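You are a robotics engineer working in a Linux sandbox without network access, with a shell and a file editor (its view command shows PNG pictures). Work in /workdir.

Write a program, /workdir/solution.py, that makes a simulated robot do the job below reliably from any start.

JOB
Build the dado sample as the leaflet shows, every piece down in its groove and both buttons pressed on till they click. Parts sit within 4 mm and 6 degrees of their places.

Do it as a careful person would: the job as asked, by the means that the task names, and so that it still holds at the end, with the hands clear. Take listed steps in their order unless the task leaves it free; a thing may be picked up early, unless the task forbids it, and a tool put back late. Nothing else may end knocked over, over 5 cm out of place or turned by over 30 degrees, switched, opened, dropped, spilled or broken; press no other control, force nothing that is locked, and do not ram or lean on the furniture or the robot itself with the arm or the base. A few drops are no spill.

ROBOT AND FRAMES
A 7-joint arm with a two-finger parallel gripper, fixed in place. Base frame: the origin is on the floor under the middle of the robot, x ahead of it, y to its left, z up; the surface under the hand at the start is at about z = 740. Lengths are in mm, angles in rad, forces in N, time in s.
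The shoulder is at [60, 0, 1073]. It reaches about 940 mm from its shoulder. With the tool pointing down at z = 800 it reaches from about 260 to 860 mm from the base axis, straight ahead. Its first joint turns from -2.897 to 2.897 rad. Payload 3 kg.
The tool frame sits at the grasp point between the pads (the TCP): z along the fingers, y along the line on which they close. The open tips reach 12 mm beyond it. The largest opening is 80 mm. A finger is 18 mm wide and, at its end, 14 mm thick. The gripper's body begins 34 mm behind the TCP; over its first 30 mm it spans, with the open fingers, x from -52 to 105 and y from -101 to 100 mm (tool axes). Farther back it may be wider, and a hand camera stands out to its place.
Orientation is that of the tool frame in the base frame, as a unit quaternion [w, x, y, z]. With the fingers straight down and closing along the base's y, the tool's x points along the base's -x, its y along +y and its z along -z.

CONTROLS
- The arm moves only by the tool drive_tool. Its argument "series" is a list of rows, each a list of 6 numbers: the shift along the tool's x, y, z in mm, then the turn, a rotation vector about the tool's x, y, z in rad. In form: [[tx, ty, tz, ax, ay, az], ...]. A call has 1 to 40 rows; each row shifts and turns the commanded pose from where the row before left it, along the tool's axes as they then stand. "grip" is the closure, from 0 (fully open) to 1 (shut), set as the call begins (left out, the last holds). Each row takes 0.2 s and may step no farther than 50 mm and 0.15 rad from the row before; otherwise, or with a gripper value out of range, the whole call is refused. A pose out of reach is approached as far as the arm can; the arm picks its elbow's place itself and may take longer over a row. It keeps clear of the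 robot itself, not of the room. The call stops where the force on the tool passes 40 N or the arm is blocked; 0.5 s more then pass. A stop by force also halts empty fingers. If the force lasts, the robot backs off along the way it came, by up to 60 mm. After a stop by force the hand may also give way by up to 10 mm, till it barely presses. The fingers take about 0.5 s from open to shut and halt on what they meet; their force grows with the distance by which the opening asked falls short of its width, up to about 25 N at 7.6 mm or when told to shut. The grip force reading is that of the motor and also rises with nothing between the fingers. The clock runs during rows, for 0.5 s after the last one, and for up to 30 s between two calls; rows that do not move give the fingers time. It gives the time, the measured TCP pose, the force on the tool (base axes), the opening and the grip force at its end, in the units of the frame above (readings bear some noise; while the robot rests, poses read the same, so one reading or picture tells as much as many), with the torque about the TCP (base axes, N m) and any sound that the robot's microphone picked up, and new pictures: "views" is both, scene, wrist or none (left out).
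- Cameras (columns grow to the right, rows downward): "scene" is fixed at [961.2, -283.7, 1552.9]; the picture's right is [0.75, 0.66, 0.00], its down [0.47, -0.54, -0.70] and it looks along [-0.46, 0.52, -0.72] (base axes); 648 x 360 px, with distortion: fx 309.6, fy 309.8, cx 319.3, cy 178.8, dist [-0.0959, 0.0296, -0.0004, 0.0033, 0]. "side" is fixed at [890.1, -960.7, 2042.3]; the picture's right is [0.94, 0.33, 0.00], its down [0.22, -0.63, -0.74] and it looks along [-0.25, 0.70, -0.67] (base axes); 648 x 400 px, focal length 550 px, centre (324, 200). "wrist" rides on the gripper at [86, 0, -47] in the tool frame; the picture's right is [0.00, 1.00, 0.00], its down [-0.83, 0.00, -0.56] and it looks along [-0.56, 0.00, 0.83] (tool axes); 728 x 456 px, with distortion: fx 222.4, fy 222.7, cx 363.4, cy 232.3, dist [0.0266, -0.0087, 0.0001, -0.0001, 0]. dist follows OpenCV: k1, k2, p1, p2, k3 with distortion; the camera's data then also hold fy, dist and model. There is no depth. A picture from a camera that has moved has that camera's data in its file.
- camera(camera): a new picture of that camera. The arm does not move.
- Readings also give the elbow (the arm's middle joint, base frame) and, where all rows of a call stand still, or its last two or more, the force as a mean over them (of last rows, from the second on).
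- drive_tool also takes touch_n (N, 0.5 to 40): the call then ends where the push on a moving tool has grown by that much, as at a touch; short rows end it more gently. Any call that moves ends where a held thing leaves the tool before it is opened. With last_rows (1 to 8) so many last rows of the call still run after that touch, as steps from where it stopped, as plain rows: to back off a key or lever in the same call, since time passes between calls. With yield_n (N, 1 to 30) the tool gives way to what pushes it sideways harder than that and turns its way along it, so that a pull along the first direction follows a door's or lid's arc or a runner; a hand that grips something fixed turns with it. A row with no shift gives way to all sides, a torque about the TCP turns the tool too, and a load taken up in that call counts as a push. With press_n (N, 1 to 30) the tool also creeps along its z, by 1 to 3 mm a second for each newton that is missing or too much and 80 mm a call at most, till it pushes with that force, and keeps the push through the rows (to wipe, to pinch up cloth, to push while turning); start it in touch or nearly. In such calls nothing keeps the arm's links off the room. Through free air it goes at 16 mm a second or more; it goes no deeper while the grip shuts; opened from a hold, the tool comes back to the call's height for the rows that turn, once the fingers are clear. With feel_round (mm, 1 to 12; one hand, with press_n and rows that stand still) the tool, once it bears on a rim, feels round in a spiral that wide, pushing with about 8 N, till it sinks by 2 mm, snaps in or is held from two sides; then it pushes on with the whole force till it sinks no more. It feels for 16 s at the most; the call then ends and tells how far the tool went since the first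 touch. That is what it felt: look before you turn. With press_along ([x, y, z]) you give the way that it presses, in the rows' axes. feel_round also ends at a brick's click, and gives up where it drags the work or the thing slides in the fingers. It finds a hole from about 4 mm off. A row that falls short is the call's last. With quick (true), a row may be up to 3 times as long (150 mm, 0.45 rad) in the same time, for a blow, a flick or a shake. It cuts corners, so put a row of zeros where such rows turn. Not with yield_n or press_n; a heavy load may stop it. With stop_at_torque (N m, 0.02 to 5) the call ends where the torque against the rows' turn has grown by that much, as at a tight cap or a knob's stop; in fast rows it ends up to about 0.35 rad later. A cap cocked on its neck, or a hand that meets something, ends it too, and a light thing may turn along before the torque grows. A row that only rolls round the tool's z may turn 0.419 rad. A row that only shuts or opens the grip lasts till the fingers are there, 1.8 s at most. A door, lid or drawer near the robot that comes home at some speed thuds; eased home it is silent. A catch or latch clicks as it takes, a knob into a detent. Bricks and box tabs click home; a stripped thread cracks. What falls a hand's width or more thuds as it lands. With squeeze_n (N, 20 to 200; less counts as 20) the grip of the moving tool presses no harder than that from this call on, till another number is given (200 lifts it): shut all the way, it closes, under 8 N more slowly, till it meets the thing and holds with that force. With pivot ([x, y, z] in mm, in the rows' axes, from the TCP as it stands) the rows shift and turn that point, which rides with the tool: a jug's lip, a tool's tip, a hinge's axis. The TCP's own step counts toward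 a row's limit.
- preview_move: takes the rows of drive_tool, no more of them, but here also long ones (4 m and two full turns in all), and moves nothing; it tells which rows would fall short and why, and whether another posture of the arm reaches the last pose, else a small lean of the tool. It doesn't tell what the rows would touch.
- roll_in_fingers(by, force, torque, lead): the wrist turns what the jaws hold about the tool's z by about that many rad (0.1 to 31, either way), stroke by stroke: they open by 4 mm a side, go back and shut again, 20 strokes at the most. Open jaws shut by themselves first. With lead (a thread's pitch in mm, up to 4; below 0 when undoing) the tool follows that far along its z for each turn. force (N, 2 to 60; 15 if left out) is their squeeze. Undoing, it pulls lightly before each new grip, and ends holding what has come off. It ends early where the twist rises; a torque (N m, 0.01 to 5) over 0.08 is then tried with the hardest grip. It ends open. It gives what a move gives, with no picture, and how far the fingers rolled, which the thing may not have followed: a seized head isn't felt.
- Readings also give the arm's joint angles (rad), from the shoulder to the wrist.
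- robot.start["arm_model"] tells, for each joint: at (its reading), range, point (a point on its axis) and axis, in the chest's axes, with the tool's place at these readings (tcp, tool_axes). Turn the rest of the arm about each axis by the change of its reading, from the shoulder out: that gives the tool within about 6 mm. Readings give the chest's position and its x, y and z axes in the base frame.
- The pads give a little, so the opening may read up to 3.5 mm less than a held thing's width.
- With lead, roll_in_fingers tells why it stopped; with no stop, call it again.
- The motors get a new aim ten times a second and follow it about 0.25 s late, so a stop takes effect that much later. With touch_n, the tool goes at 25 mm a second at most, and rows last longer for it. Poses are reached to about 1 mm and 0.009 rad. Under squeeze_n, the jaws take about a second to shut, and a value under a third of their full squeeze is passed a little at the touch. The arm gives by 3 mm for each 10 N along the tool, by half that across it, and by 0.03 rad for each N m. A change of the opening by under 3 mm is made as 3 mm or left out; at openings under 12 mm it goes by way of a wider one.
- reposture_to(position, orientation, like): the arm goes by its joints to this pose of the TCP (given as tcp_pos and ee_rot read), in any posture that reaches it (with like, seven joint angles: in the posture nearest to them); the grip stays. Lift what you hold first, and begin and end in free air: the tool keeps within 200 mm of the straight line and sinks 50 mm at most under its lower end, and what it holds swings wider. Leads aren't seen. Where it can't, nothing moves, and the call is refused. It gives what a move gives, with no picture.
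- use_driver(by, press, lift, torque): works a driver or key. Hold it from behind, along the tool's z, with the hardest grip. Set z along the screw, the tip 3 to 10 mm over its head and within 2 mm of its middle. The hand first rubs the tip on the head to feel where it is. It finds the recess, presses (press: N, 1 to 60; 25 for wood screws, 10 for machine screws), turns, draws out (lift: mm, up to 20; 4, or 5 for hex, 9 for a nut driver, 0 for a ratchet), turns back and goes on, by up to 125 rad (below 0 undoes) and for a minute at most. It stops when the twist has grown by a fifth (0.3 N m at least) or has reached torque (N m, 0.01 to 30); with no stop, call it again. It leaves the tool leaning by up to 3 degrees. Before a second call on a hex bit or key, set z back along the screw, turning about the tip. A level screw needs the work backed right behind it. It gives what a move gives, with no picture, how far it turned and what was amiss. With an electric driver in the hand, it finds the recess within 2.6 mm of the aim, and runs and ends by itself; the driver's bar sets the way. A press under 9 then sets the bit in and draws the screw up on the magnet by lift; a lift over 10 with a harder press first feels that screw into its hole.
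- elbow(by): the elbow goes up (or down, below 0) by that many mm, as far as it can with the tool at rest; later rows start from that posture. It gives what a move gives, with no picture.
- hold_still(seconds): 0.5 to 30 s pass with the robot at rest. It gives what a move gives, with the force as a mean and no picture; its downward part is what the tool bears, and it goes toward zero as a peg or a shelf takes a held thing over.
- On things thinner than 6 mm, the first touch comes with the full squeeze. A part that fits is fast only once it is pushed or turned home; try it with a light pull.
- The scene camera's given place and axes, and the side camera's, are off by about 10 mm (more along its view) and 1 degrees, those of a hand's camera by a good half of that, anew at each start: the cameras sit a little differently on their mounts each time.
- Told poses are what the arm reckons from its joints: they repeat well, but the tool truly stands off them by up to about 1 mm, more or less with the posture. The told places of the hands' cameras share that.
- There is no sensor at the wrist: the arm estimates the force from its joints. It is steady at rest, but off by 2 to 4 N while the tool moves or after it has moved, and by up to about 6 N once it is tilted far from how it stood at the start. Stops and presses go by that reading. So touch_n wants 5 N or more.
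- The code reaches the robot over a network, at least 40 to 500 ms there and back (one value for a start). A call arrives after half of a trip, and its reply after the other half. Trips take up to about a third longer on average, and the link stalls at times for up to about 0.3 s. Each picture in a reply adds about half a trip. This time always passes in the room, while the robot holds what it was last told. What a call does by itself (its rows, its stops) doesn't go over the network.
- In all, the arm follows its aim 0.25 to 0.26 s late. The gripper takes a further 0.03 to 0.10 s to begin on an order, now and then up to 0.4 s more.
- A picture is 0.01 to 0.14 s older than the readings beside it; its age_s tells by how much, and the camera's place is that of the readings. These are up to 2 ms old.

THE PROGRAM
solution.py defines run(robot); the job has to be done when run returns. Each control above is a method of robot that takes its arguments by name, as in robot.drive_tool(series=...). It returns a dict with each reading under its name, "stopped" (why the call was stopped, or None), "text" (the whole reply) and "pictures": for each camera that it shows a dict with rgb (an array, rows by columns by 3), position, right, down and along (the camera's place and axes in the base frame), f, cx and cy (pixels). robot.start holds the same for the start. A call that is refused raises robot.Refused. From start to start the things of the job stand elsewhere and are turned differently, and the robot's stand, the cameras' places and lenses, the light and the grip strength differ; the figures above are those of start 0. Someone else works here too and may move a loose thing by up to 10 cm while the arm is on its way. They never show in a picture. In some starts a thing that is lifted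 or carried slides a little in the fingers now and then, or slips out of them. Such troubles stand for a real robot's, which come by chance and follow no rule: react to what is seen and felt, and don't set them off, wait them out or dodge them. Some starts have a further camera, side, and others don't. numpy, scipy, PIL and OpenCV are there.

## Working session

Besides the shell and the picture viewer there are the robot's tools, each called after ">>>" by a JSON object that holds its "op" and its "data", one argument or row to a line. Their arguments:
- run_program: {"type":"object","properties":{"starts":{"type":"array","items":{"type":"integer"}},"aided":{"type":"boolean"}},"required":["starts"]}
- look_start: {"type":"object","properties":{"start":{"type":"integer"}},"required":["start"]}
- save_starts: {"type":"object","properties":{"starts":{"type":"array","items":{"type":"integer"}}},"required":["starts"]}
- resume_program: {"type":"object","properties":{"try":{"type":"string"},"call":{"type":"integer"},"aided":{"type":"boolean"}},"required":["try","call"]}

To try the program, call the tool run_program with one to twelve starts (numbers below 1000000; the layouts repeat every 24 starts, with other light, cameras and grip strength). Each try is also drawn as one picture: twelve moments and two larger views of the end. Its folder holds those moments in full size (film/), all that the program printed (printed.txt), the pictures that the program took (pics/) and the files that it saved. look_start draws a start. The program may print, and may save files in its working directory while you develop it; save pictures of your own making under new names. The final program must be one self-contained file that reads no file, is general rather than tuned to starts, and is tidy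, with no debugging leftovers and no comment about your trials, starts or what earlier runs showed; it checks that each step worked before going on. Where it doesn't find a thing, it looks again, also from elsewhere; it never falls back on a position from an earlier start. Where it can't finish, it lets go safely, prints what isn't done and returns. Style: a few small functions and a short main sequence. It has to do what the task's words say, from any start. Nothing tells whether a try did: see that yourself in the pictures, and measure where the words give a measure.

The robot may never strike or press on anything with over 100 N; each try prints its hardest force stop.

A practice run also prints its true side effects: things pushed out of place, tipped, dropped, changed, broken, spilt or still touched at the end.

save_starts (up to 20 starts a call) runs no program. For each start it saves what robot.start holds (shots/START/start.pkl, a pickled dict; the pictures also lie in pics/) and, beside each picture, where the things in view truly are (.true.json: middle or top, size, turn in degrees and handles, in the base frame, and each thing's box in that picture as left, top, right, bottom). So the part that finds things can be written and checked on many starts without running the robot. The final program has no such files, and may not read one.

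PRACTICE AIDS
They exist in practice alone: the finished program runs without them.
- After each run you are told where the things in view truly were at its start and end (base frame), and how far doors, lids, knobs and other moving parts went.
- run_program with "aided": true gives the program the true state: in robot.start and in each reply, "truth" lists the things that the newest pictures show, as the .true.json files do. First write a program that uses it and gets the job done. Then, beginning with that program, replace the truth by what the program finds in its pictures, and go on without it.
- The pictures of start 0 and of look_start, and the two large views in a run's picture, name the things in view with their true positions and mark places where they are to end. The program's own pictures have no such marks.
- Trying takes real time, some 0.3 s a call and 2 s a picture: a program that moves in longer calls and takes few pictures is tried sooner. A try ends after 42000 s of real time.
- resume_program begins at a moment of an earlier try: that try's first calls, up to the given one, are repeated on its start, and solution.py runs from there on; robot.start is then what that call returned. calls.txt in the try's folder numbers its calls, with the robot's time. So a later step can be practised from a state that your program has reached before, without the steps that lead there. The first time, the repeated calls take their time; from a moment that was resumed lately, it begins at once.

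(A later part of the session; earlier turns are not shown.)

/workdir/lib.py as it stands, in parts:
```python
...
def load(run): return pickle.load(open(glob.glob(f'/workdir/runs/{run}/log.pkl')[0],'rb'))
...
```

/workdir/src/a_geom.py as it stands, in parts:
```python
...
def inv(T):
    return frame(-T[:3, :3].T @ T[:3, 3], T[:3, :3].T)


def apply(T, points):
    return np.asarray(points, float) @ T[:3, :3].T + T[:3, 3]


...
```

View /workdir/start0/pics/000_side.png

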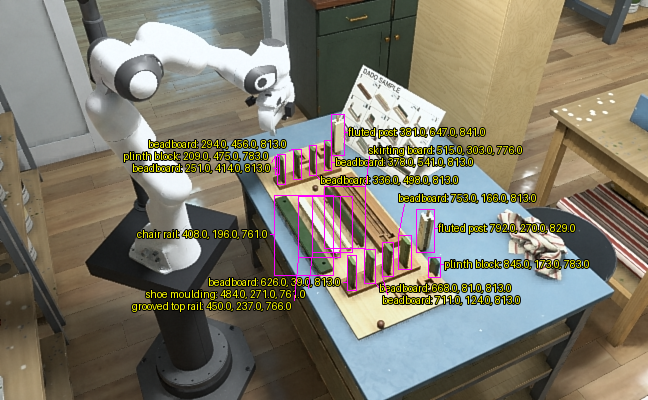

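```bash
cd /workdir; ls runs runs/014_start0 runs/014_start0/film; cat runs/014_start0/printed.txt | cut -c1-200 | head -120; cat mont.py; ls old old/*; ls runs/004_start0/pics
```

```text
runs:
003_start4
004_start0
005_start0
006_start3
007_start11
008_start0
008_start1
008_start10
008_start11
008_start2
008_start3
008_start4
008_start5
008_start6
008_start7
008_start8
008_start9
009_start12
009_start13
009_start14
009_start15
009_start16
009_start17
009_start18
009_start19
009_start20
009_start21
009_start22
009_start23
010_start0
011_start0
012_start0
013_start0
014_start0

runs/014_start0:
calls.txt
film
film.png
pics
printed.txt
rec.pkl
solution.py

runs/014_start0/film:
00_0s.png
01_23s.png
02_45s.png
03_93s.png
04_125s.png
05_166s.png
06_218s.png
07_272s.png
08_345s.png
09_485s.png
10_599s.png
11_705s.png
   3    4 #0 hover shoe  shown 0.36 [0.06 0.18 -0.06|0 -0 -0]
   7   10    grip shoe  True [0.38 -0.42 -0.05|-1 1 2] [0.38 -0.42 0.05|-1 1 2] 13.3 25.1
  12   15 #1 held shoe  shown 0.61 [-0.00 -0.21 0.30|0 -3 1] drift [0.01 0.24 0.58|3 -2 1]
  19   22    peck shoe  5 (0, 0, 0) [0.13 0.10 7.34|-1 1 5] -> [0.14 0.82 0.94|1 2 -1] False [-0.6, 0.0, 0.4]
  22   23    peck shoe  0 (0, 0, 0) [0.14 0.82 0.94|1 2 -1] -> [-0.14 0.83 -1.26|-2 -1 1] False [-2.2, -0.7, 4.2]
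  23   23 #2 held shoe  shown 0.54 [0.00 -0.24 -0.46|1 6 -1] drift [0.25 -0.18 0.70|0 1 0]
  27   26 #3 after shoe  shown 0.64 [-0.58 0.20 -0.93|0 8 4]
  29   28 #4 hover skirt shown 0.39 [0.54 0.83 -3.05|13 -28 -6]
  34   35    grip skirt True [-0.10 0.07 0.38|-2 2 0] [-0.18 0.14 0.18|6 5 -3] 11.6 25.6
  41   40 #5 held skirt shown 0.16 [0.00 0.10 -0.28|0 -0 -0] drift [0.33 0.48 0.27|2 -2 -1]
  46   42    peck skirt 10 (0, 0, 0) [-0.10 -0.12 11.57|-3 -1 -3] -> [-0.31 0.18 6.77|-5 -8 -3] False [-0.9, -0.6, 2.3]
  52   45    peck skirt 0 (0, 0, 0) [-0.31 0.18 6.77|-5 -8 -3] -> [-0.80 0.64 -0.93|-1 0 -1] True [0.7, 0.3, 1.9]
  53   45 #6 held skirt shown 0.40 [0.00 0.13 -0.66|0 -1 -1] drift [0.09 0.16 0.57|3 -3 0]
  57   47 #7 after skirt shown 0.51 [-0.45 0.07 -0.57|-1 -4 -1]
  62   55 #8 hover post shown 0.69 [0.49 0.24 -0.40|-0 0 7]
  65   60    grip post True [0.09 0.26 -0.10|4 -5 0] [0.09 0.26 -0.10|3 -3 7] 29.6 24.5
  76   68 #9 held post shown 0.67 [-0.05 -0.60 -0.48|2 -2 -1] drift [0.39 0.22 -0.23|-0 -1 -0]
  86   78    peck post 20 (0, 0, 0) [0.04 0.23 21.52|2 -2 -2] -> [0.28 0.67 15.73|-1 -3 -2] False [-0.2, -0.5, 1.2]
  93   81    peck post 0 (0, 0, 0) [0.28 0.67 15.73|-1 -3 -2] -> [0.44 0.12 -1.07|-3 -4 -2] False [-0.5, -1.6, 3.8]
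  94   81 #10 held post shown 0.70 [0.06 -0.00 -0.36|-3 3 0] drift [0.19 0.19 0.05|0 1 -0]
  97   83 #11 after post shown 0.71 [0.03 -0.09 -1.30|0 1 -1]
 104   94 #12 hover post shown 0.61 [0.41 -0.10 -0.20|-0 -0 8]
 108  102    grip post True [-0.16 0.93 -0.27|-2 -2 2] [-0.13 1.07 -0.37|-2 -2 2] 29.6 24.9
 120  114 #13 held post shown 0.64 [0.81 -0.54 -0.03|12 1 -2] drift [-0.06 0.15 -0.42|1 -1 1]
 132  125    peck post 20 (0, 0, 0) [-0.06 -0.27 21.51|-1 4 1] -> [-0.19 0.57 15.81|-1 4 1] False [-0.4, 0.4, 1.1]
 137  128    peck post 0 (0, 0, 0) [-0.19 0.57 15.81|-1 4 1] -> [-0.15 0.28 -0.19|-1 4 1] False [-1.2, -0.6, 5.2]
 138  128 #14 held post shown 0.70 [0.29 -0.03 -0.11|-1 3 0] drift [0.03 0.15 -0.41|1 -1 1]
 141  132 #15 after post shown 0.63 [-0.87 0.00 -0.66|0 7 1]
 146  138 #16 hover beadb shown 0.40 [0.86 0.18 -0.19|-0 -0 6]
 150  144    grip beadb True [-0.04 -0.75 0.01|0 -3 2] [0.07 0.52 -0.38|0 -3 2] 11.9 25.1
 157  150 #17 held beadb shown 0.49 [-0.26 -0.44 -0.16|1 4 -1] drift [0.15 -0.05 -0.12|1 -0 -0]
 165  158    peck beadb 140 (0, 0, 0) [-0.19 0.23 141.52|-0 -2 2] -> [-0.32 -0.35 135.93|-0 -2 2] False [-0.9, 0.5, 1.3]
 180  163 #18 held beadb shown 0.82 [-0.00 -0.13 -0.00|-0 0 -0] drift [0.40 -0.03 -0.14|0 0 -0]
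 189  168    peck beadb 10 (0, 0, 0) [0.04 -0.09 12.21|-1 -4 3] -> [0.19 0.05 5.81|-1 -4 3] False [-1.0, -0.4, 0.5]
 193  169    peck beadb 0 (0, 0, 0) [0.19 0.05 5.81|-1 -4 3] -> [0.27 0.12 -1.99|-1 -4 3] False [-1.0, -0.9, 2.7]
solution.py:1064: RuntimeWarning: Mean of empty slice.
  LOG(self, 'held', picture, part, 'shown %.2f' % support([part.body], [picture], self.bench.boxes(part)).mean(),
numpy/_core/_methods.py:144: RuntimeWarning: invalid value encountered in scalar divide
  ret = ret.dtype.type(ret / rcount)
 194  169 #19 held beadb shown nan [0.00 -0.00 0.00|0 0 -0] drift [0.46 0.03 -0.08|0 0 -1]
 198  172 #20 after beadb shown 0.63 [0.24 0.02 -2.05|1 -4 3]
 204  184 #21 hover beadb shown 0.51 [-1.49 -0.48 -0.14|0 -0 16]
 208  189    grip beadb True [-0.02 0.44 0.06|-0 5 2] [0.06 0.09 -0.04|3 4 2] 11.9 24.4
 216  196 #22 held beadb shown 0.57 [0.06 -0.58 -0.20|4 -1 -1] drift [-0.10 -0.08 -0.19|-0 -0 -1]
 222  200    peck beadb 122 (0, 0, 0) [-0.33 -0.16 123.67|4 1 0] -> [-0.39 0.33 117.37|4 1 0] False [-1.0, -0.5, 0.5]
 238  205 #23 held beadb shown 0.52 [-0.13 -0.19 -0.05|2 -2 -1] drift [0.14 -0.26 0.04|-1 -1 -1]
 260  213    peck beadb 10 (0, 0, 0) [-0.15 -0.18 11.50|1 -1 -3] -> [0.13 0.26 9.30|2 -3 -1] True [1.6, 2.4, -0.4]
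 293  227    peck beadb 10 (0.0, 0.5, 0) [-0.03 0.60 12.19|-5 -4 -1] -> [-0.23 1.02 6.79|1 -1 1] False [1.7, 1.9, 1.9]
 299  229    peck beadb 0 (0.0, 0.5, 0) [-0.23 1.02 6.79|1 -1 1] -> [0.55 0.80 -1.31|1 -1 1] False [0.7, 1.8, 4.5]
 300  229 #24 held beadb shown 0.52 [0.10 -0.10 0.20|4 -1 -0] drift [0.15 -0.36 0.11|-2 -2 -1]
 304  232 #25 after beadb shown 0.57 [0.64 0.66 -1.65|5 -0 -0]
 307  237 #26 hover beadb shown 0.49 [-1.14 -0.66 -0.13|0 0 9]
 311  243    grip beadb True [-0.01 0.16 0.41|-8 -2 -1] [0.06 -0.34 0.11|1 -4 1] 11.9 25.0
 321  250 #27 held beadb shown 0.43 [-0.17 -0.51 -0.06|3 -9 -1] drift [-0.08 -0.02 -0.25|-1 -1 -1]
 340  264    peck beadb 122 (0, 0, 0) [0.29 0.33 124.61|2 0 1] -> [0.22 -0.46 117.71|2 0 1] False [-0.3, 0.6, 0.4]
 353  269 #28 held beadb shown 0.53 [0.19 -0.17 -0.25|-0 2 -1] drift [0.02 -0.20 -0.11|-1 -2 -1]
 371  276    peck beadb 10 (0, 0, 0) [-0.22 -0.06 11.73|6 -1 -1] -> [-0.24 0.35 5.53|8 -0 1] False [1.5, 1.9, 1.0]
 376  278    peck beadb 0 (0, 0, 0) [-0.24 0.35 5.53|8 -0 1] -> [-0.17 0.70 -1.47|8 -0 1] False [2.1, 0.5, 2.9]
 377  278 #29 held beadb shown 0.49 [0.11 -0.12 -0.08|5 -4 -1] drift [-0.03 -0.32 -0.09|-1 -2 -2]
 380  280 #30 after beadb shown 0.62 [-0.60 0.62 -1.44|7 4 2]
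 383  286 #31 hover beadb shown 0.52 [-2.61 -0.03 -0.10|-0 -0 14]
 387  291    grip beadb True [-0.24 0.19 -0.30|1 -1 -1] [-0.38 -0.10 0.30|7 -1 -1] 11.9 24.6
 397  298 #32 held beadb shown 0.46 [-0.05 -0.38 -0.03|3 1 -1] drift [-0.01 -0.18 -0.21|-0 -2 -2]
 401  301    peck beadb 122 (0, 0, 0) [-0.20 -0.13 124.49|1 -3 5] -> [-0.20 0.14 118.59|1 -3 3] False [-0.4, -0.6, 0.1]
 416  306 #33 held beadb shown 0.48 [0.00 -0.23 -0.10|1 -1 -1] drift [0.04 -0.29 -0.13|-1 -2 -1]
 433  313    peck beadb 10 (0, 0, 0) [-0.06 -0.13 11.81|-1 -0 -0] -> [-0.46 0.51 6.10|3 1 3] False [1.1, 1.3, 1.5]
 440  315    peck beadb 0 (0, 0, 0) [-0.46 0.51 6.10|3 1 3] -> [-0.47 0.50 -2.09|5 2 3] False [0.6, 1.5, 2.0]
 441  315 #34 held beadb shown 0.46 [0.12 -0.06 -0.59|5 -4 -1] drift [0.03 -0.27 0.31|-0 -1 -1]
 444  318 #35 after beadb shown 0.62 [-0.59 0.49 -2.04|6 4 3]
 451  329 #36 hover beadb shown 0.49 [0.17 -0.15 -0.09|-0 0 3]
 455  335    grip beadb True [0.21 -0.35 -0.45|4 -1 3] [0.14 0.00 -0.55|4 -1 3] 11.9 25.1
 464  342 #37 held beadb shown 0.56 [-0.33 -0.41 -0.07|-1 -1 -1] drift [0.18 0.24 -0.25|0 -0 0]
 470  347    peck beadb 122 (0, 0, 0) [-0.26 -0.05 123.89|-3 -5 1] -> [-0.25 -0.05 119.59|-3 -5 1] True [-0.8, -0.1, 1.2]
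 474  348 #38 held beadb shown 0.57 [-0.08 -0.16 -0.23|1 0 -1] drift [0.13 0.21 -0.49|-0 -0 -1]
 493  358    peck beadb 10 (0, 0, 0) [0.14 -0.16 11.64|0 3 3] -> [0.44 -0.16 5.84|0 3 3] False [-0.9, 1.1, -0.1]
 496  359    peck beadb 0 (0, 0, 0) [0.44 -0.16 5.84|0 3 3] -> [0.52 0.62 -1.86|0 3 3] False [-1.0, -0.4, 3.1]
 497  359 #39 held beadb shown 0.38 [-0.10 0.01 -0.33|0 0 -0] drift [0.07 0.26 -0.02|1 -2 1]
 500  362 #40 after beadb shown 0.58 [0.75 0.29 -2.04|1 1 2]
 504  367 #41 hover beadb shown 0.50 [0.66 0.41 -0.17|0 -0 27]
 508  373    grip beadb True [0.34 0.33 0.60|-3 2 -0] [0.26 0.40 0.40|-3 2 -0] 11.9 24.8
 517  380 #42 held beadb shown 0.54 [-0.23 -0.49 -0.24|1 4 -1] drift [0.04 0.09 -0.33|-0 -0 -0]
 532  394    peck beadb 122 (0, 0, 0) [-0.71 -0.72 124.13|1 -1 4] -> [-0.63 -0.66 118.73|1 -1 4] False [-0.5, -1.3, 0.2]
 548  399 #43 held beadb shown 0.43 [-0.30 0.04 -0.69|-3 1 0] drift [0.02 0.24 -0.10|1 -1 0]
 575  414    peck beadb 10 (0, 0, 0) [0.21 -0.14 12.09|3 -2 3] -> [0.23 -0.01 6.39|3 -2 3] False [-0.9, -0.4, -0.5]
 580  416    peck beadb 0 (0, 0, 0) [0.23 -0.01 6.39|3 -2 3] -> [0.18 0.20 -1.31|3 -2 3] False [-1.9, -0.6, 4.2]
 581  416 #44 held beadb shown 0.54 [0.07 -0.07 -0.22|2 1 0] drift [-0.10 0.14 -0.30|1 -2 0]
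 584  418 #45 after beadb shown 0.54 [-0.06 -0.54 -1.01|-3 -3 3]
 588  424 #46 hover beadb shown 0.51 [-0.20 0.70 -0.07|0 0 27]
 593  430    grip beadb True [-0.02 0.12 0.36|-2 -5 -2] [-0.09 0.19 0.06|-5 3 -2] 11.9 25.0
 602  437 #47 held beadb shown 0.50 [-0.23 -0.51 -0.20|1 1 -2] drift [-0.14 0.15 -0.24|-0 0 0]
 617  452    peck beadb 122 (0, 0, 0) [-0.17 -0.53 123.90|0 3 -1] -> [0.12 -0.67 117.50|0 3 -1] False [-0.9, -0.9, 0.0]
 624  457 #48 held beadb shown 0.47 [-0.44 -0.06 -1.17|0 2 -0] drift [0.22 0.39 -0.28|1 -1 0]
 644  471    peck beadb 10 (0, 0, 0) [0.04 0.68 12.12|2 3 -1] -> [-0.16 0.46 5.22|2 3 -1] False [-0.2, -0.7, 0.8]
 647  473    peck beadb 0 (0, 0, 0) [-0.16 0.46 5.22|2 3 -1] -> [0.02 0.31 -0.88|-0 3 -1] False [-1.7, -0.3, 4.6]
 648  473 #49 held beadb shown 0.42 [0.01 0.02 -0.15|-0 1 1] drift [0.17 0.53 -0.32|1 -1 1]
 652  476 #50 after beadb shown 0.55 [-0.31 0.26 -0.92|2 1 -2]
 659  487 #51 hover beadb shown 0.53 [0.52 0.53 -0.17|5 -17 16]
 664  493    grip beadb True [0.37 0.05 -0.41|-1 3 0] [0.37 0.05 -0.51|-1 3 0] 11.9 24.9
 676  501 #52 held beadb shown 0.37 [-0.23 -0.33 0.21|1 -2 -0] drift [0.28 0.01 -0.28|-1 -1 -0]
 696  514    peck beadb 140 (0, 0, 0) [-0.07 0.11 142.40|1 3 -3] -> [-0.27 0.17 135.30|1 3 -3] False [-0.2, -0.5, 0.2]
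 699  515 #53 held beadb shown 0.47 [-0.14 -0.23 -0.47|2 -1 -0] drift [0.24 -0.19 -0.47|-0 -1 -1]
 742  530    peck beadb 122 (0, 0, 0) [-0.01 -0.15 124.01|3 -4 -2] -> [0.13 -0.72 118.31|3 -4 -2] False [0.3, 1.3, 0.4]
 761  535 #54 held beadb shown nan [0.00 -0.00 0.00|0 0 -0] drift [-0.31 -0.40 0.17|1 0 -0]
 774  539    peck beadb 10 (0, 0, 0) [0.05 0.23 12.12|-2 3 2] -> [0.36 0.32 9.23|5 3 0] True [-0.1, 1.5, 0.6]
 786  543    peck beadb 10 (0.0, 0.5, 0) [-0.02 0.45 12.62|-2 3 2] -> [-0.38 0.80 6.42|0 4 2] False [0.8, 1.2, 0.3]
 793  545    peck beadb 0 (0.0, 0.5, 0) [-0.38 0.80 6.42|0 4 2] -> [-0.44 0.57 -1.39|-0 5 2] False [-0.1, 2.9, 2.4]
 794  545 #55 held beadb shown nan [0.00 -0.00 0.00|0 -0 -0] drift [0.15 -0.18 0.55|0 0 0]
 798  548 #56 after beadb shown 0.92 [0.02 0.04 -1.78|3 5 1]
 802  553 #57 hover top r shown 0.51 [-4.18 -0.21 0.06|0 0 -0]
 806  559    grip top r True [0.09 -0.28 0.20|-2 -1 1] [0.44 -0.21 0.10|4 3 2] 24.1 25.2
 825  572 #58 held top r shown 0.06 [0.00 -0.12 -0.08|-0 -1 1] drift [0.08 0.65 -0.30|0 -2 1]
 851  581    peck top r 14 (0, 0, 0) [0.14 0.05 15.86|4 -7 -4] -> [0.18 0.23 11.66|2 3 -4] False [0.0, -1.3, 2.5]
 855  583    peck top r 0 (0, 0, 0) [0.18 0.23 11.66|2 3 -4] -> [0.45 0.50 11.66|6 -0 -2] True [-0.7, -1.1, 0.3]
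 856  583 #59 held top r shown 0.09 [-0.00 0.00 0.00|0 -0 0] drift [0.15 0.51 -0.30|0 -2 2]
 859  585 #60 after top r shown 0.23 [0.43 0.29 11.79|5 -2 -2]
 863  590 #61 hover chair shown 0.55 [4.48 0.08 -0.24|0 -0 1]
 869  598    grip chair True [0.57 -0.57 0.21|-0 1 3] [0.57 -0.71 0.21|-0 1 3] 45.6 24.5
 878  605 #62 held chair shown 0.57 [0.00 -0.35 -0.58|0 -4 -3] drift [-0.16 0.03 -0.21|0 -2 0]
 882  608    peck chair 28 (0, 0, 0) [-0.14 -0.21 29.48|2 1 3] -> [-0.13 0.47 27.07|-0 1 5] True [-0.9, 0.3, 0.5]
 887  611    peck chair 28 (0.0, 0.5, 0) [-0.07 0.40 30.07|-0 1 5] -> [0.08 0.68 27.07|-0 1 5] True [-1.8, -0.8, -0.1]
import cv2,glob,sys,numpy as np
def mont(files,out='v/z.png',cols=2,scale=1):
    im=[cv2.imread(x) if isinstance(x,str) else x for x in files]
    im=[cv2.resize(x,None,fx=scale,fy=scale,interpolation=cv2.INTER_CUBIC if scale>1 else cv2.INTER_AREA) for x in im]
    h=max(x.shape[0] for x in im);w=max(x.shape[1] for x in im)
    im=[cv2.copyMakeBorder(x,0,h-x.shape[0],0,w-x.shape[1],cv2.BORDER_CONSTANT) for x in im]
    while len(im)%cols: im.append(im[0]*0)
    cv2.imwrite(out,cv2.vconcat([cv2.hconcat(im[i:i+cols]) for i in range(0,len(im),cols)]))
if __name__=='__main__':
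    f=sorted(glob.glob(f'runs/{sys.argv[1]}*/pics/*wrist.png'))
    mont([f[int(i)] for i in sys.argv[2].split(',')],cols=int(sys.argv[3]) if len(sys.argv)>3 else 2,scale=float(sys.argv[4]) if len(sys.argv)>4 else 1)
old/ba.py
old/cams.py
old/d1.py
old/d2.py
old/d3.py
old/dev.py
old/dims.py
old/geo.py
old/handfit.py
old/rect.py

old:
ba.py
cams.py
d1.py
d2.py
d3.py
dev.py
dims.py
geo.py
handfit.py
rect.py
src0

old/src0:
a_geom.py
b2_kit.py
b_shapes.py
c_arm.py
d_tmp.py
e_vision.py
f_find.py
000_scene.json
000_scene.png
000_side.json
000_side.png
000_wrist.json
000_wrist.png
002_wrist.json
002_wrist.png
003_wrist.json
003_wrist.png
005_wrist.json
005_wrist.png
006_wrist.json
006_wrist.png
007_wrist.json
007_wrist.png
008_wrist.json
008_wrist.png
009_wrist.json
009_wrist.png
```

```bash
cd /workdir; python mont.py 004 2,3 1 2; cat old/src0/d_tmp.py | head -60; tail -30 runs/008_start0/solution.py
```

```text
import pickle
class Arm:
    def __init__(s,robot):
        s.robot=robot; s.r=robot.start; s.log=[]; s.kin=Kinematics(robot.start)
        s.aim=s.pose(); w=s.r['pictures']['wrist']
        s.cam=inv(s.aim)@frame(w['position'],Rotation.from_matrix(np.array([w['right'],w['down'],w['along']]).T).as_matrix())
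    def pose(s):
        q=s.r['ee_rot']; return frame(s.r['tcp_pos'],Rotation.from_quat([*q[1:],q[0]]).as_matrix())
    def follow(s,path,**kw):
        way=[];T=s.aim
        for P in path: way+=between(T,P,45,8); T=P
        way+=[T]*2
        while way:
            rows=[]
            for P in way[:40]:
                D=inv(s.aim)@P; rows.append([float(x) for x in (*D[:3,3],*rotvec(D))]); s.aim=P
            way=way[40:]
            s.r=s.robot.drive_tool(series=rows,**({} if way else kw))
            d,a=apart(s.pose(),s.aim)
            if d>2 or a>1 or s.r['stopped']:
                print('miss',round(d,1),round(a,1),s.r['stopped'],[l for l in s.r['text'].split('\n') if 'reach' in l or 'joint an' in l]); s.aim=s.pose(); break
        if s.r.get('pictures'): s.log.append(dict(s.r))
    def go(s,T,z=1060,**kw):
        up=lambda P: shifted(P,[0,0,max(0,z-P[2,3])])
        q1=s.kin.posture(T)
        if q1 is None or s.kin.margin(q1)<.03: print('no ik',T[:3,3].round()); return
        q0=s.kin.solve(up(s.aim),s.r['joint angles']); q1=s.kin.solve(up(T),q1)
        if q0 is None or q1 is None: print('no ik up',T[:3,3].round()); return
        n=int(np.abs(q1-q0).max()/.1)+1
        s.follow([up(s.aim)]+[up(s.kin.chain(q0+(q1-q0)*k/n)[0]) for k in range(1,n)]+[up(T),T],**kw)
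    def cam_pose(s,target,along,down,dist):
        a=unit(np.array(along,float));d=np.array(down,float);d=unit(d-a*(a@d))
        return frame(np.array(target)-a*dist,np.array([np.cross(d,a),d,a]).T)@inv(s.cam)
    def save(s,name='log.pkl'): pickle.dump(s.log,open(name,'wb'))
            d,a=apart(s.pose(),s.aim)
            if d>2 or a>1 or s.r['stopped']:
                print('miss',round(d,1),round(a,1),s.r['stopped'],[l for l in s.r['text'].split('\n') if 'reach' in l or 'joint an' in l]); s.aim=s.pose(); break
        if s.r.get('pictures'): s.log.append(dict(s.r))
    def go(s,T,z=1060,**kw):
        up=lambda P: shifted(P,[0,0,max(0,z-P[2,3])])
        q1=s.kin.posture(T)
        if q1 is None or s.kin.margin(q1)<.03: print('no ik',T[:3,3].round()); return
        q0=s.kin.solve(up(s.aim),s.r['joint angles']); q1=s.kin.solve(up(T),q1)
        if q0 is None or q1 is None: print('no ik up',T[:3,3].round()); return
        n=int(np.abs(q1-q0).max()/.1)+1
        s.follow([up(s.aim)]+[up(s.kin.chain(q0+(q1-q0)*k/n)[0]) for k in range(1,n)]+[up(T),T],**kw)
    def cam_pose(s,target,along,down,dist):
        a=unit(np.array(along,float));d=np.array(down,float);d=unit(d-a*(a@d))
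        return frame(np.array(target)-a*dist,np.array([np.cross(d,a),d,a]).T)@inv(s.cam)
    def save(s,name='log.pkl'): pickle.dump(s.log,open(name,'wb'))
SURVEY=[((0,-130),(0,-90),Y),((-380,-220),(-360,-80),Y),((-380,20),(-330,-60),X),((-100,40),(-100,-80),-Y),((380,20),(330,-60),-X),((380,-220),(360,-80),Y),((130,-280),(130,-20),Y)]
def run(robot):
    A=Arm(robot)
    B,sc=spot_board([Picture(p,Mount()) for p in robot.start['pictures'].values()])
    for eye,tgt,down in SURVEY:
        eye=apply(B,(*eye,420));tgt=apply(B,(*tgt,0));down=B[:3,:3]@down
        for pull,roll in sorted(itertools.product(range(0,400,40),(0,30,-30,60,-60,180)),key=lambda c:c[0]+abs(c[1])):
            e=eye-pull*unit(eye*(1,1,0))
            T=A.cam_pose(tgt,tgt-e,turned(Z,roll)[:3,:3]@down,np.linalg.norm(tgt-e))
            q=A.kin.posture(T)
            if q is not None and A.kin.margin(q)>.2: break
        A.go(T,views='wrist')
    A.log=[dict(robot.start)]+A.log
    A.save()
```

View /workdir/v/z.png

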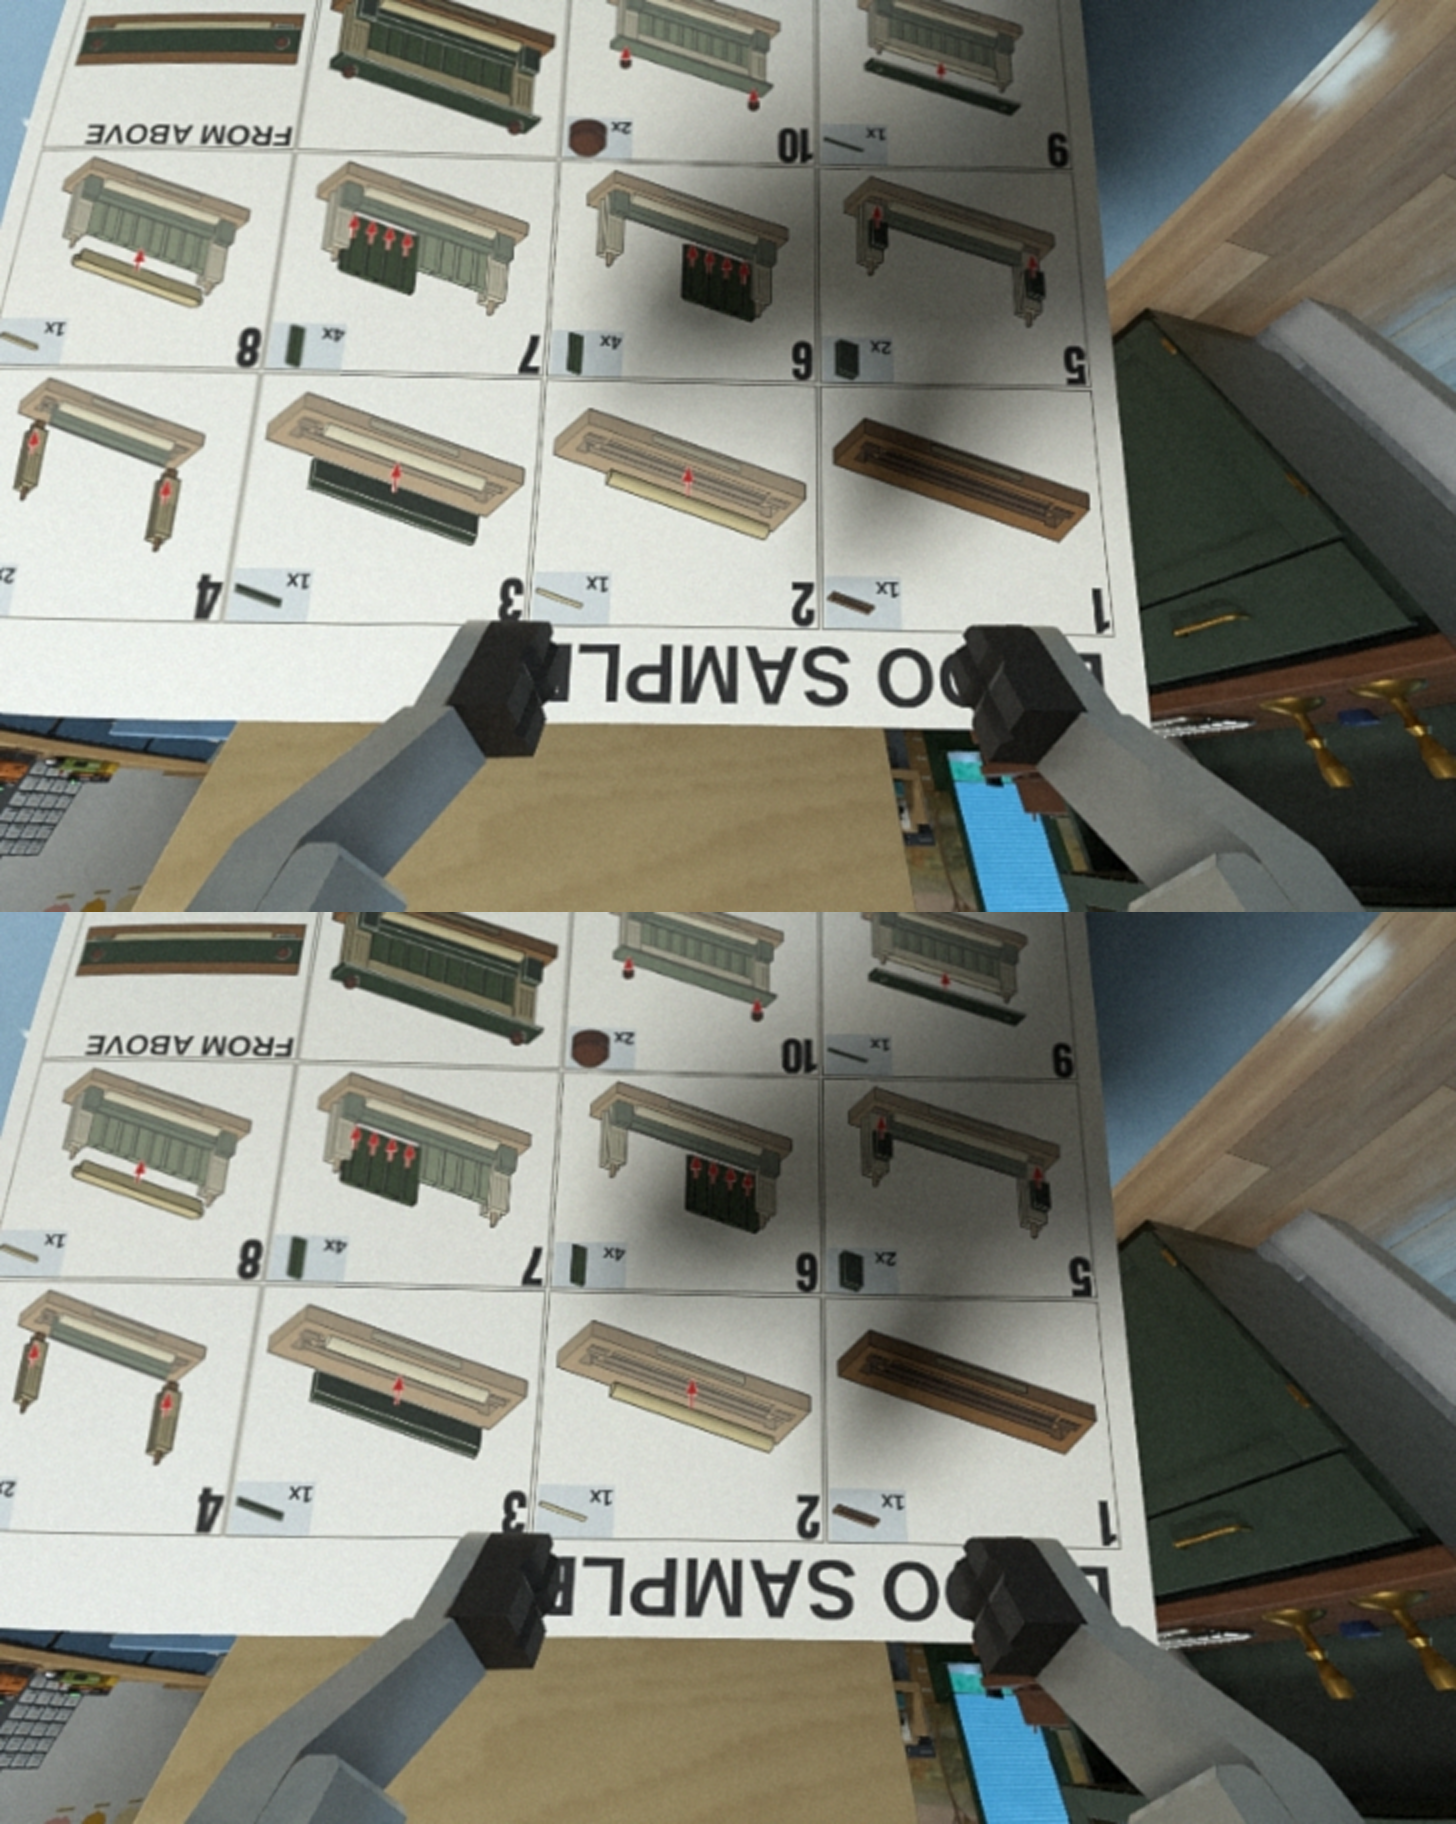

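```bash
cd /workdir; export OMP_NUM_THREADS=1; cat > t13.py <<'E'
from lib import *
for s in range(24):
    f=f'cache/parts{s}.pkl'
    if not os.path.exists(f): continue
    m,K=pickle.load(open(f'cache/cal{s}.pkl','rb'))
    T=[T for n,T in pickle.load(open(f,'rb')) if n=='leaflet'][0];L=inv(K)@T
    print(s,L[:3,3].round(),'yaw %.0f lean %.0f'%(np.degrees(np.arctan2(L[1,0],L[0,0])),np.degrees(np.arccos(L[2,2]))),'robot',apply(inv(K),(0,0,752)).round()[:2],'kit yaw %.0f'%np.degrees(np.arctan2(K[1,0],K[0,0])))
E
python t13.py; cat v/a.txt v/b.txt | cut -c1-60; python - <<'E'
import json
d=json.load(open('/workdir/shots/0/pics/000_side.true.json'));print([t['name'] for t in d['things']], d['things'][0], [k for k in d])
E
```

```text
0 [-261.  150.   -5.] yaw 13 lean 60 robot [-150. -669.] kit yaw -45
1 [-346.  102.   -5.] yaw -3 lean 60 robot [-101. -669.] kit yaw -45
2 [-279.  143.   -5.] yaw 5 lean 60 robot [-101. -669.] kit yaw -45
3 [-281.  146.   -5.] yaw -8 lean 60 robot [-100. -668.] kit yaw -45
4 [-261.  135.   -5.] yaw -6 lean 60 robot [-200. -769.] kit yaw -45
5 [-244.  146.   -4.] yaw 11 lean 60 robot [-151. -769.] kit yaw -45
6 [-295.   99.   -5.] yaw -2 lean 60 robot [-150. -669.] kit yaw -45
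7 [-262.  137.   -6.] yaw 3 lean 60 robot [  51. -721.] kit yaw -45
8 [-294.  240.   -5.] yaw 162 lean 60 robot [-301. -770.] kit yaw -45
9 [-253.  117.   -6.] yaw 7 lean 60 robot [-150. -720.] kit yaw -135
10 [-328.   94.   -6.] yaw -0 lean 60 robot [   1. -670.] kit yaw -45
11 [-339.  111.   -4.] yaw -6 lean 60 robot [-201. -669.] kit yaw -45
12 [-267.  277.  252.] yaw 175 lean 60 robot [-251. -719.] kit yaw -45
13 [-315.  104.   -6.] yaw 5 lean 60 robot [-200. -670.] kit yaw -45
14 [-298.  134.   -5.] yaw -3 lean 60 robot [-250. -669.] kit yaw -45
16 [-300.  246.   -5.] yaw 157 lean 60 robot [-101. -669.] kit yaw -45
17 [-291.  101.   -5.] yaw 3 lean 60 robot [-151. -769.] kit yaw -90
18 [-280.   92.   -5.] yaw -2 lean 60 robot [-100. -771.] kit yaw -45
== 1 cha [-169. -296.   -2.] e1 c2.2 s0.58| ski [ -1. -91.  
== 2 cha [  -0. -242.   10.] e1 c2.3 s0.55| ski [ -1. -91.  
== 3 cha [  -0. -241.   11.] e2 c2.4 s0.50| ski [ -1. -91.  
== 4 cha [   1. -243.   10.] e2 c2.4 s0.60| ski [  1. -91.  
== 5 cha [  -0. -242.   11.] e2 c2.1 s0.62| ski [ -1. -90.  
== 6 cha [ -86. -278.    7.] e2 c2.2 s0.37| ski [ -2. -90.  
== 9 cha [   1. -243.   10.] e1 c2.3 s0.58| ski [  1. -92.  
== 10 cha [ -62. -275.    7.] e1 c2.4 s0.42| ski [  1. -92. 
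== 11 cha [ -56. -261.   11.] e2 c2.5 s0.52| ski [ -1. -91. 
== 12 cha [  -1. -242.   11.] e2 c2.4 s0.50| ski [ -1. -91. 
== 13 cha [  12. -278.    4.] e6 c2.0 s0.34| ski [  1. -92. 
== 15 cha [  -1. -243.   11.] e1 c2.3 s0.60| ski [ -0. -92. 
== 18 cha [   0. -244.   10.] e1 c2.4 s0.60| ski [  0. -92. 
== 19 cha [ 162. -269.    9.] e2 c2.1 s0.30| ski [  1. -91. 
== 20 cha [  38. -256.   10.] e1 c2.4 s0.47| ski [  1. -92. 
== 21 cha [   1. -244.   10.] e2 c2.5 s0.53| ski [  1. -93. 
== 22 cha [   0. -242.   10.] e1 c2.3 s0.54| ski [  1. -91. 
== 23 cha [   0. -242.   10.] e1 c2.5 s0.61| ski [  1. -91. 
['beadboard', 'beadboard', 'beadboard', 'beadboard', 'fluted post', 'plinth block', 'beadboard', 'beadboard', 'beadboard', 'beadboard', 'fluted post', 'plinth block', 'skirting board', 'shoe moulding', 'grooved top rail', 'chair rail'] {'name': 'beadboard', 'centre': [251.0, 414.0, 813.0], 'size': [41.0, 12.0, 122.0], 'yaw': -45.0, 'tilt': 0, 'foot_top_z': [752.0, 874.0], 'box': [277, 154, 285, 184]} ['time_s', 'things']
```

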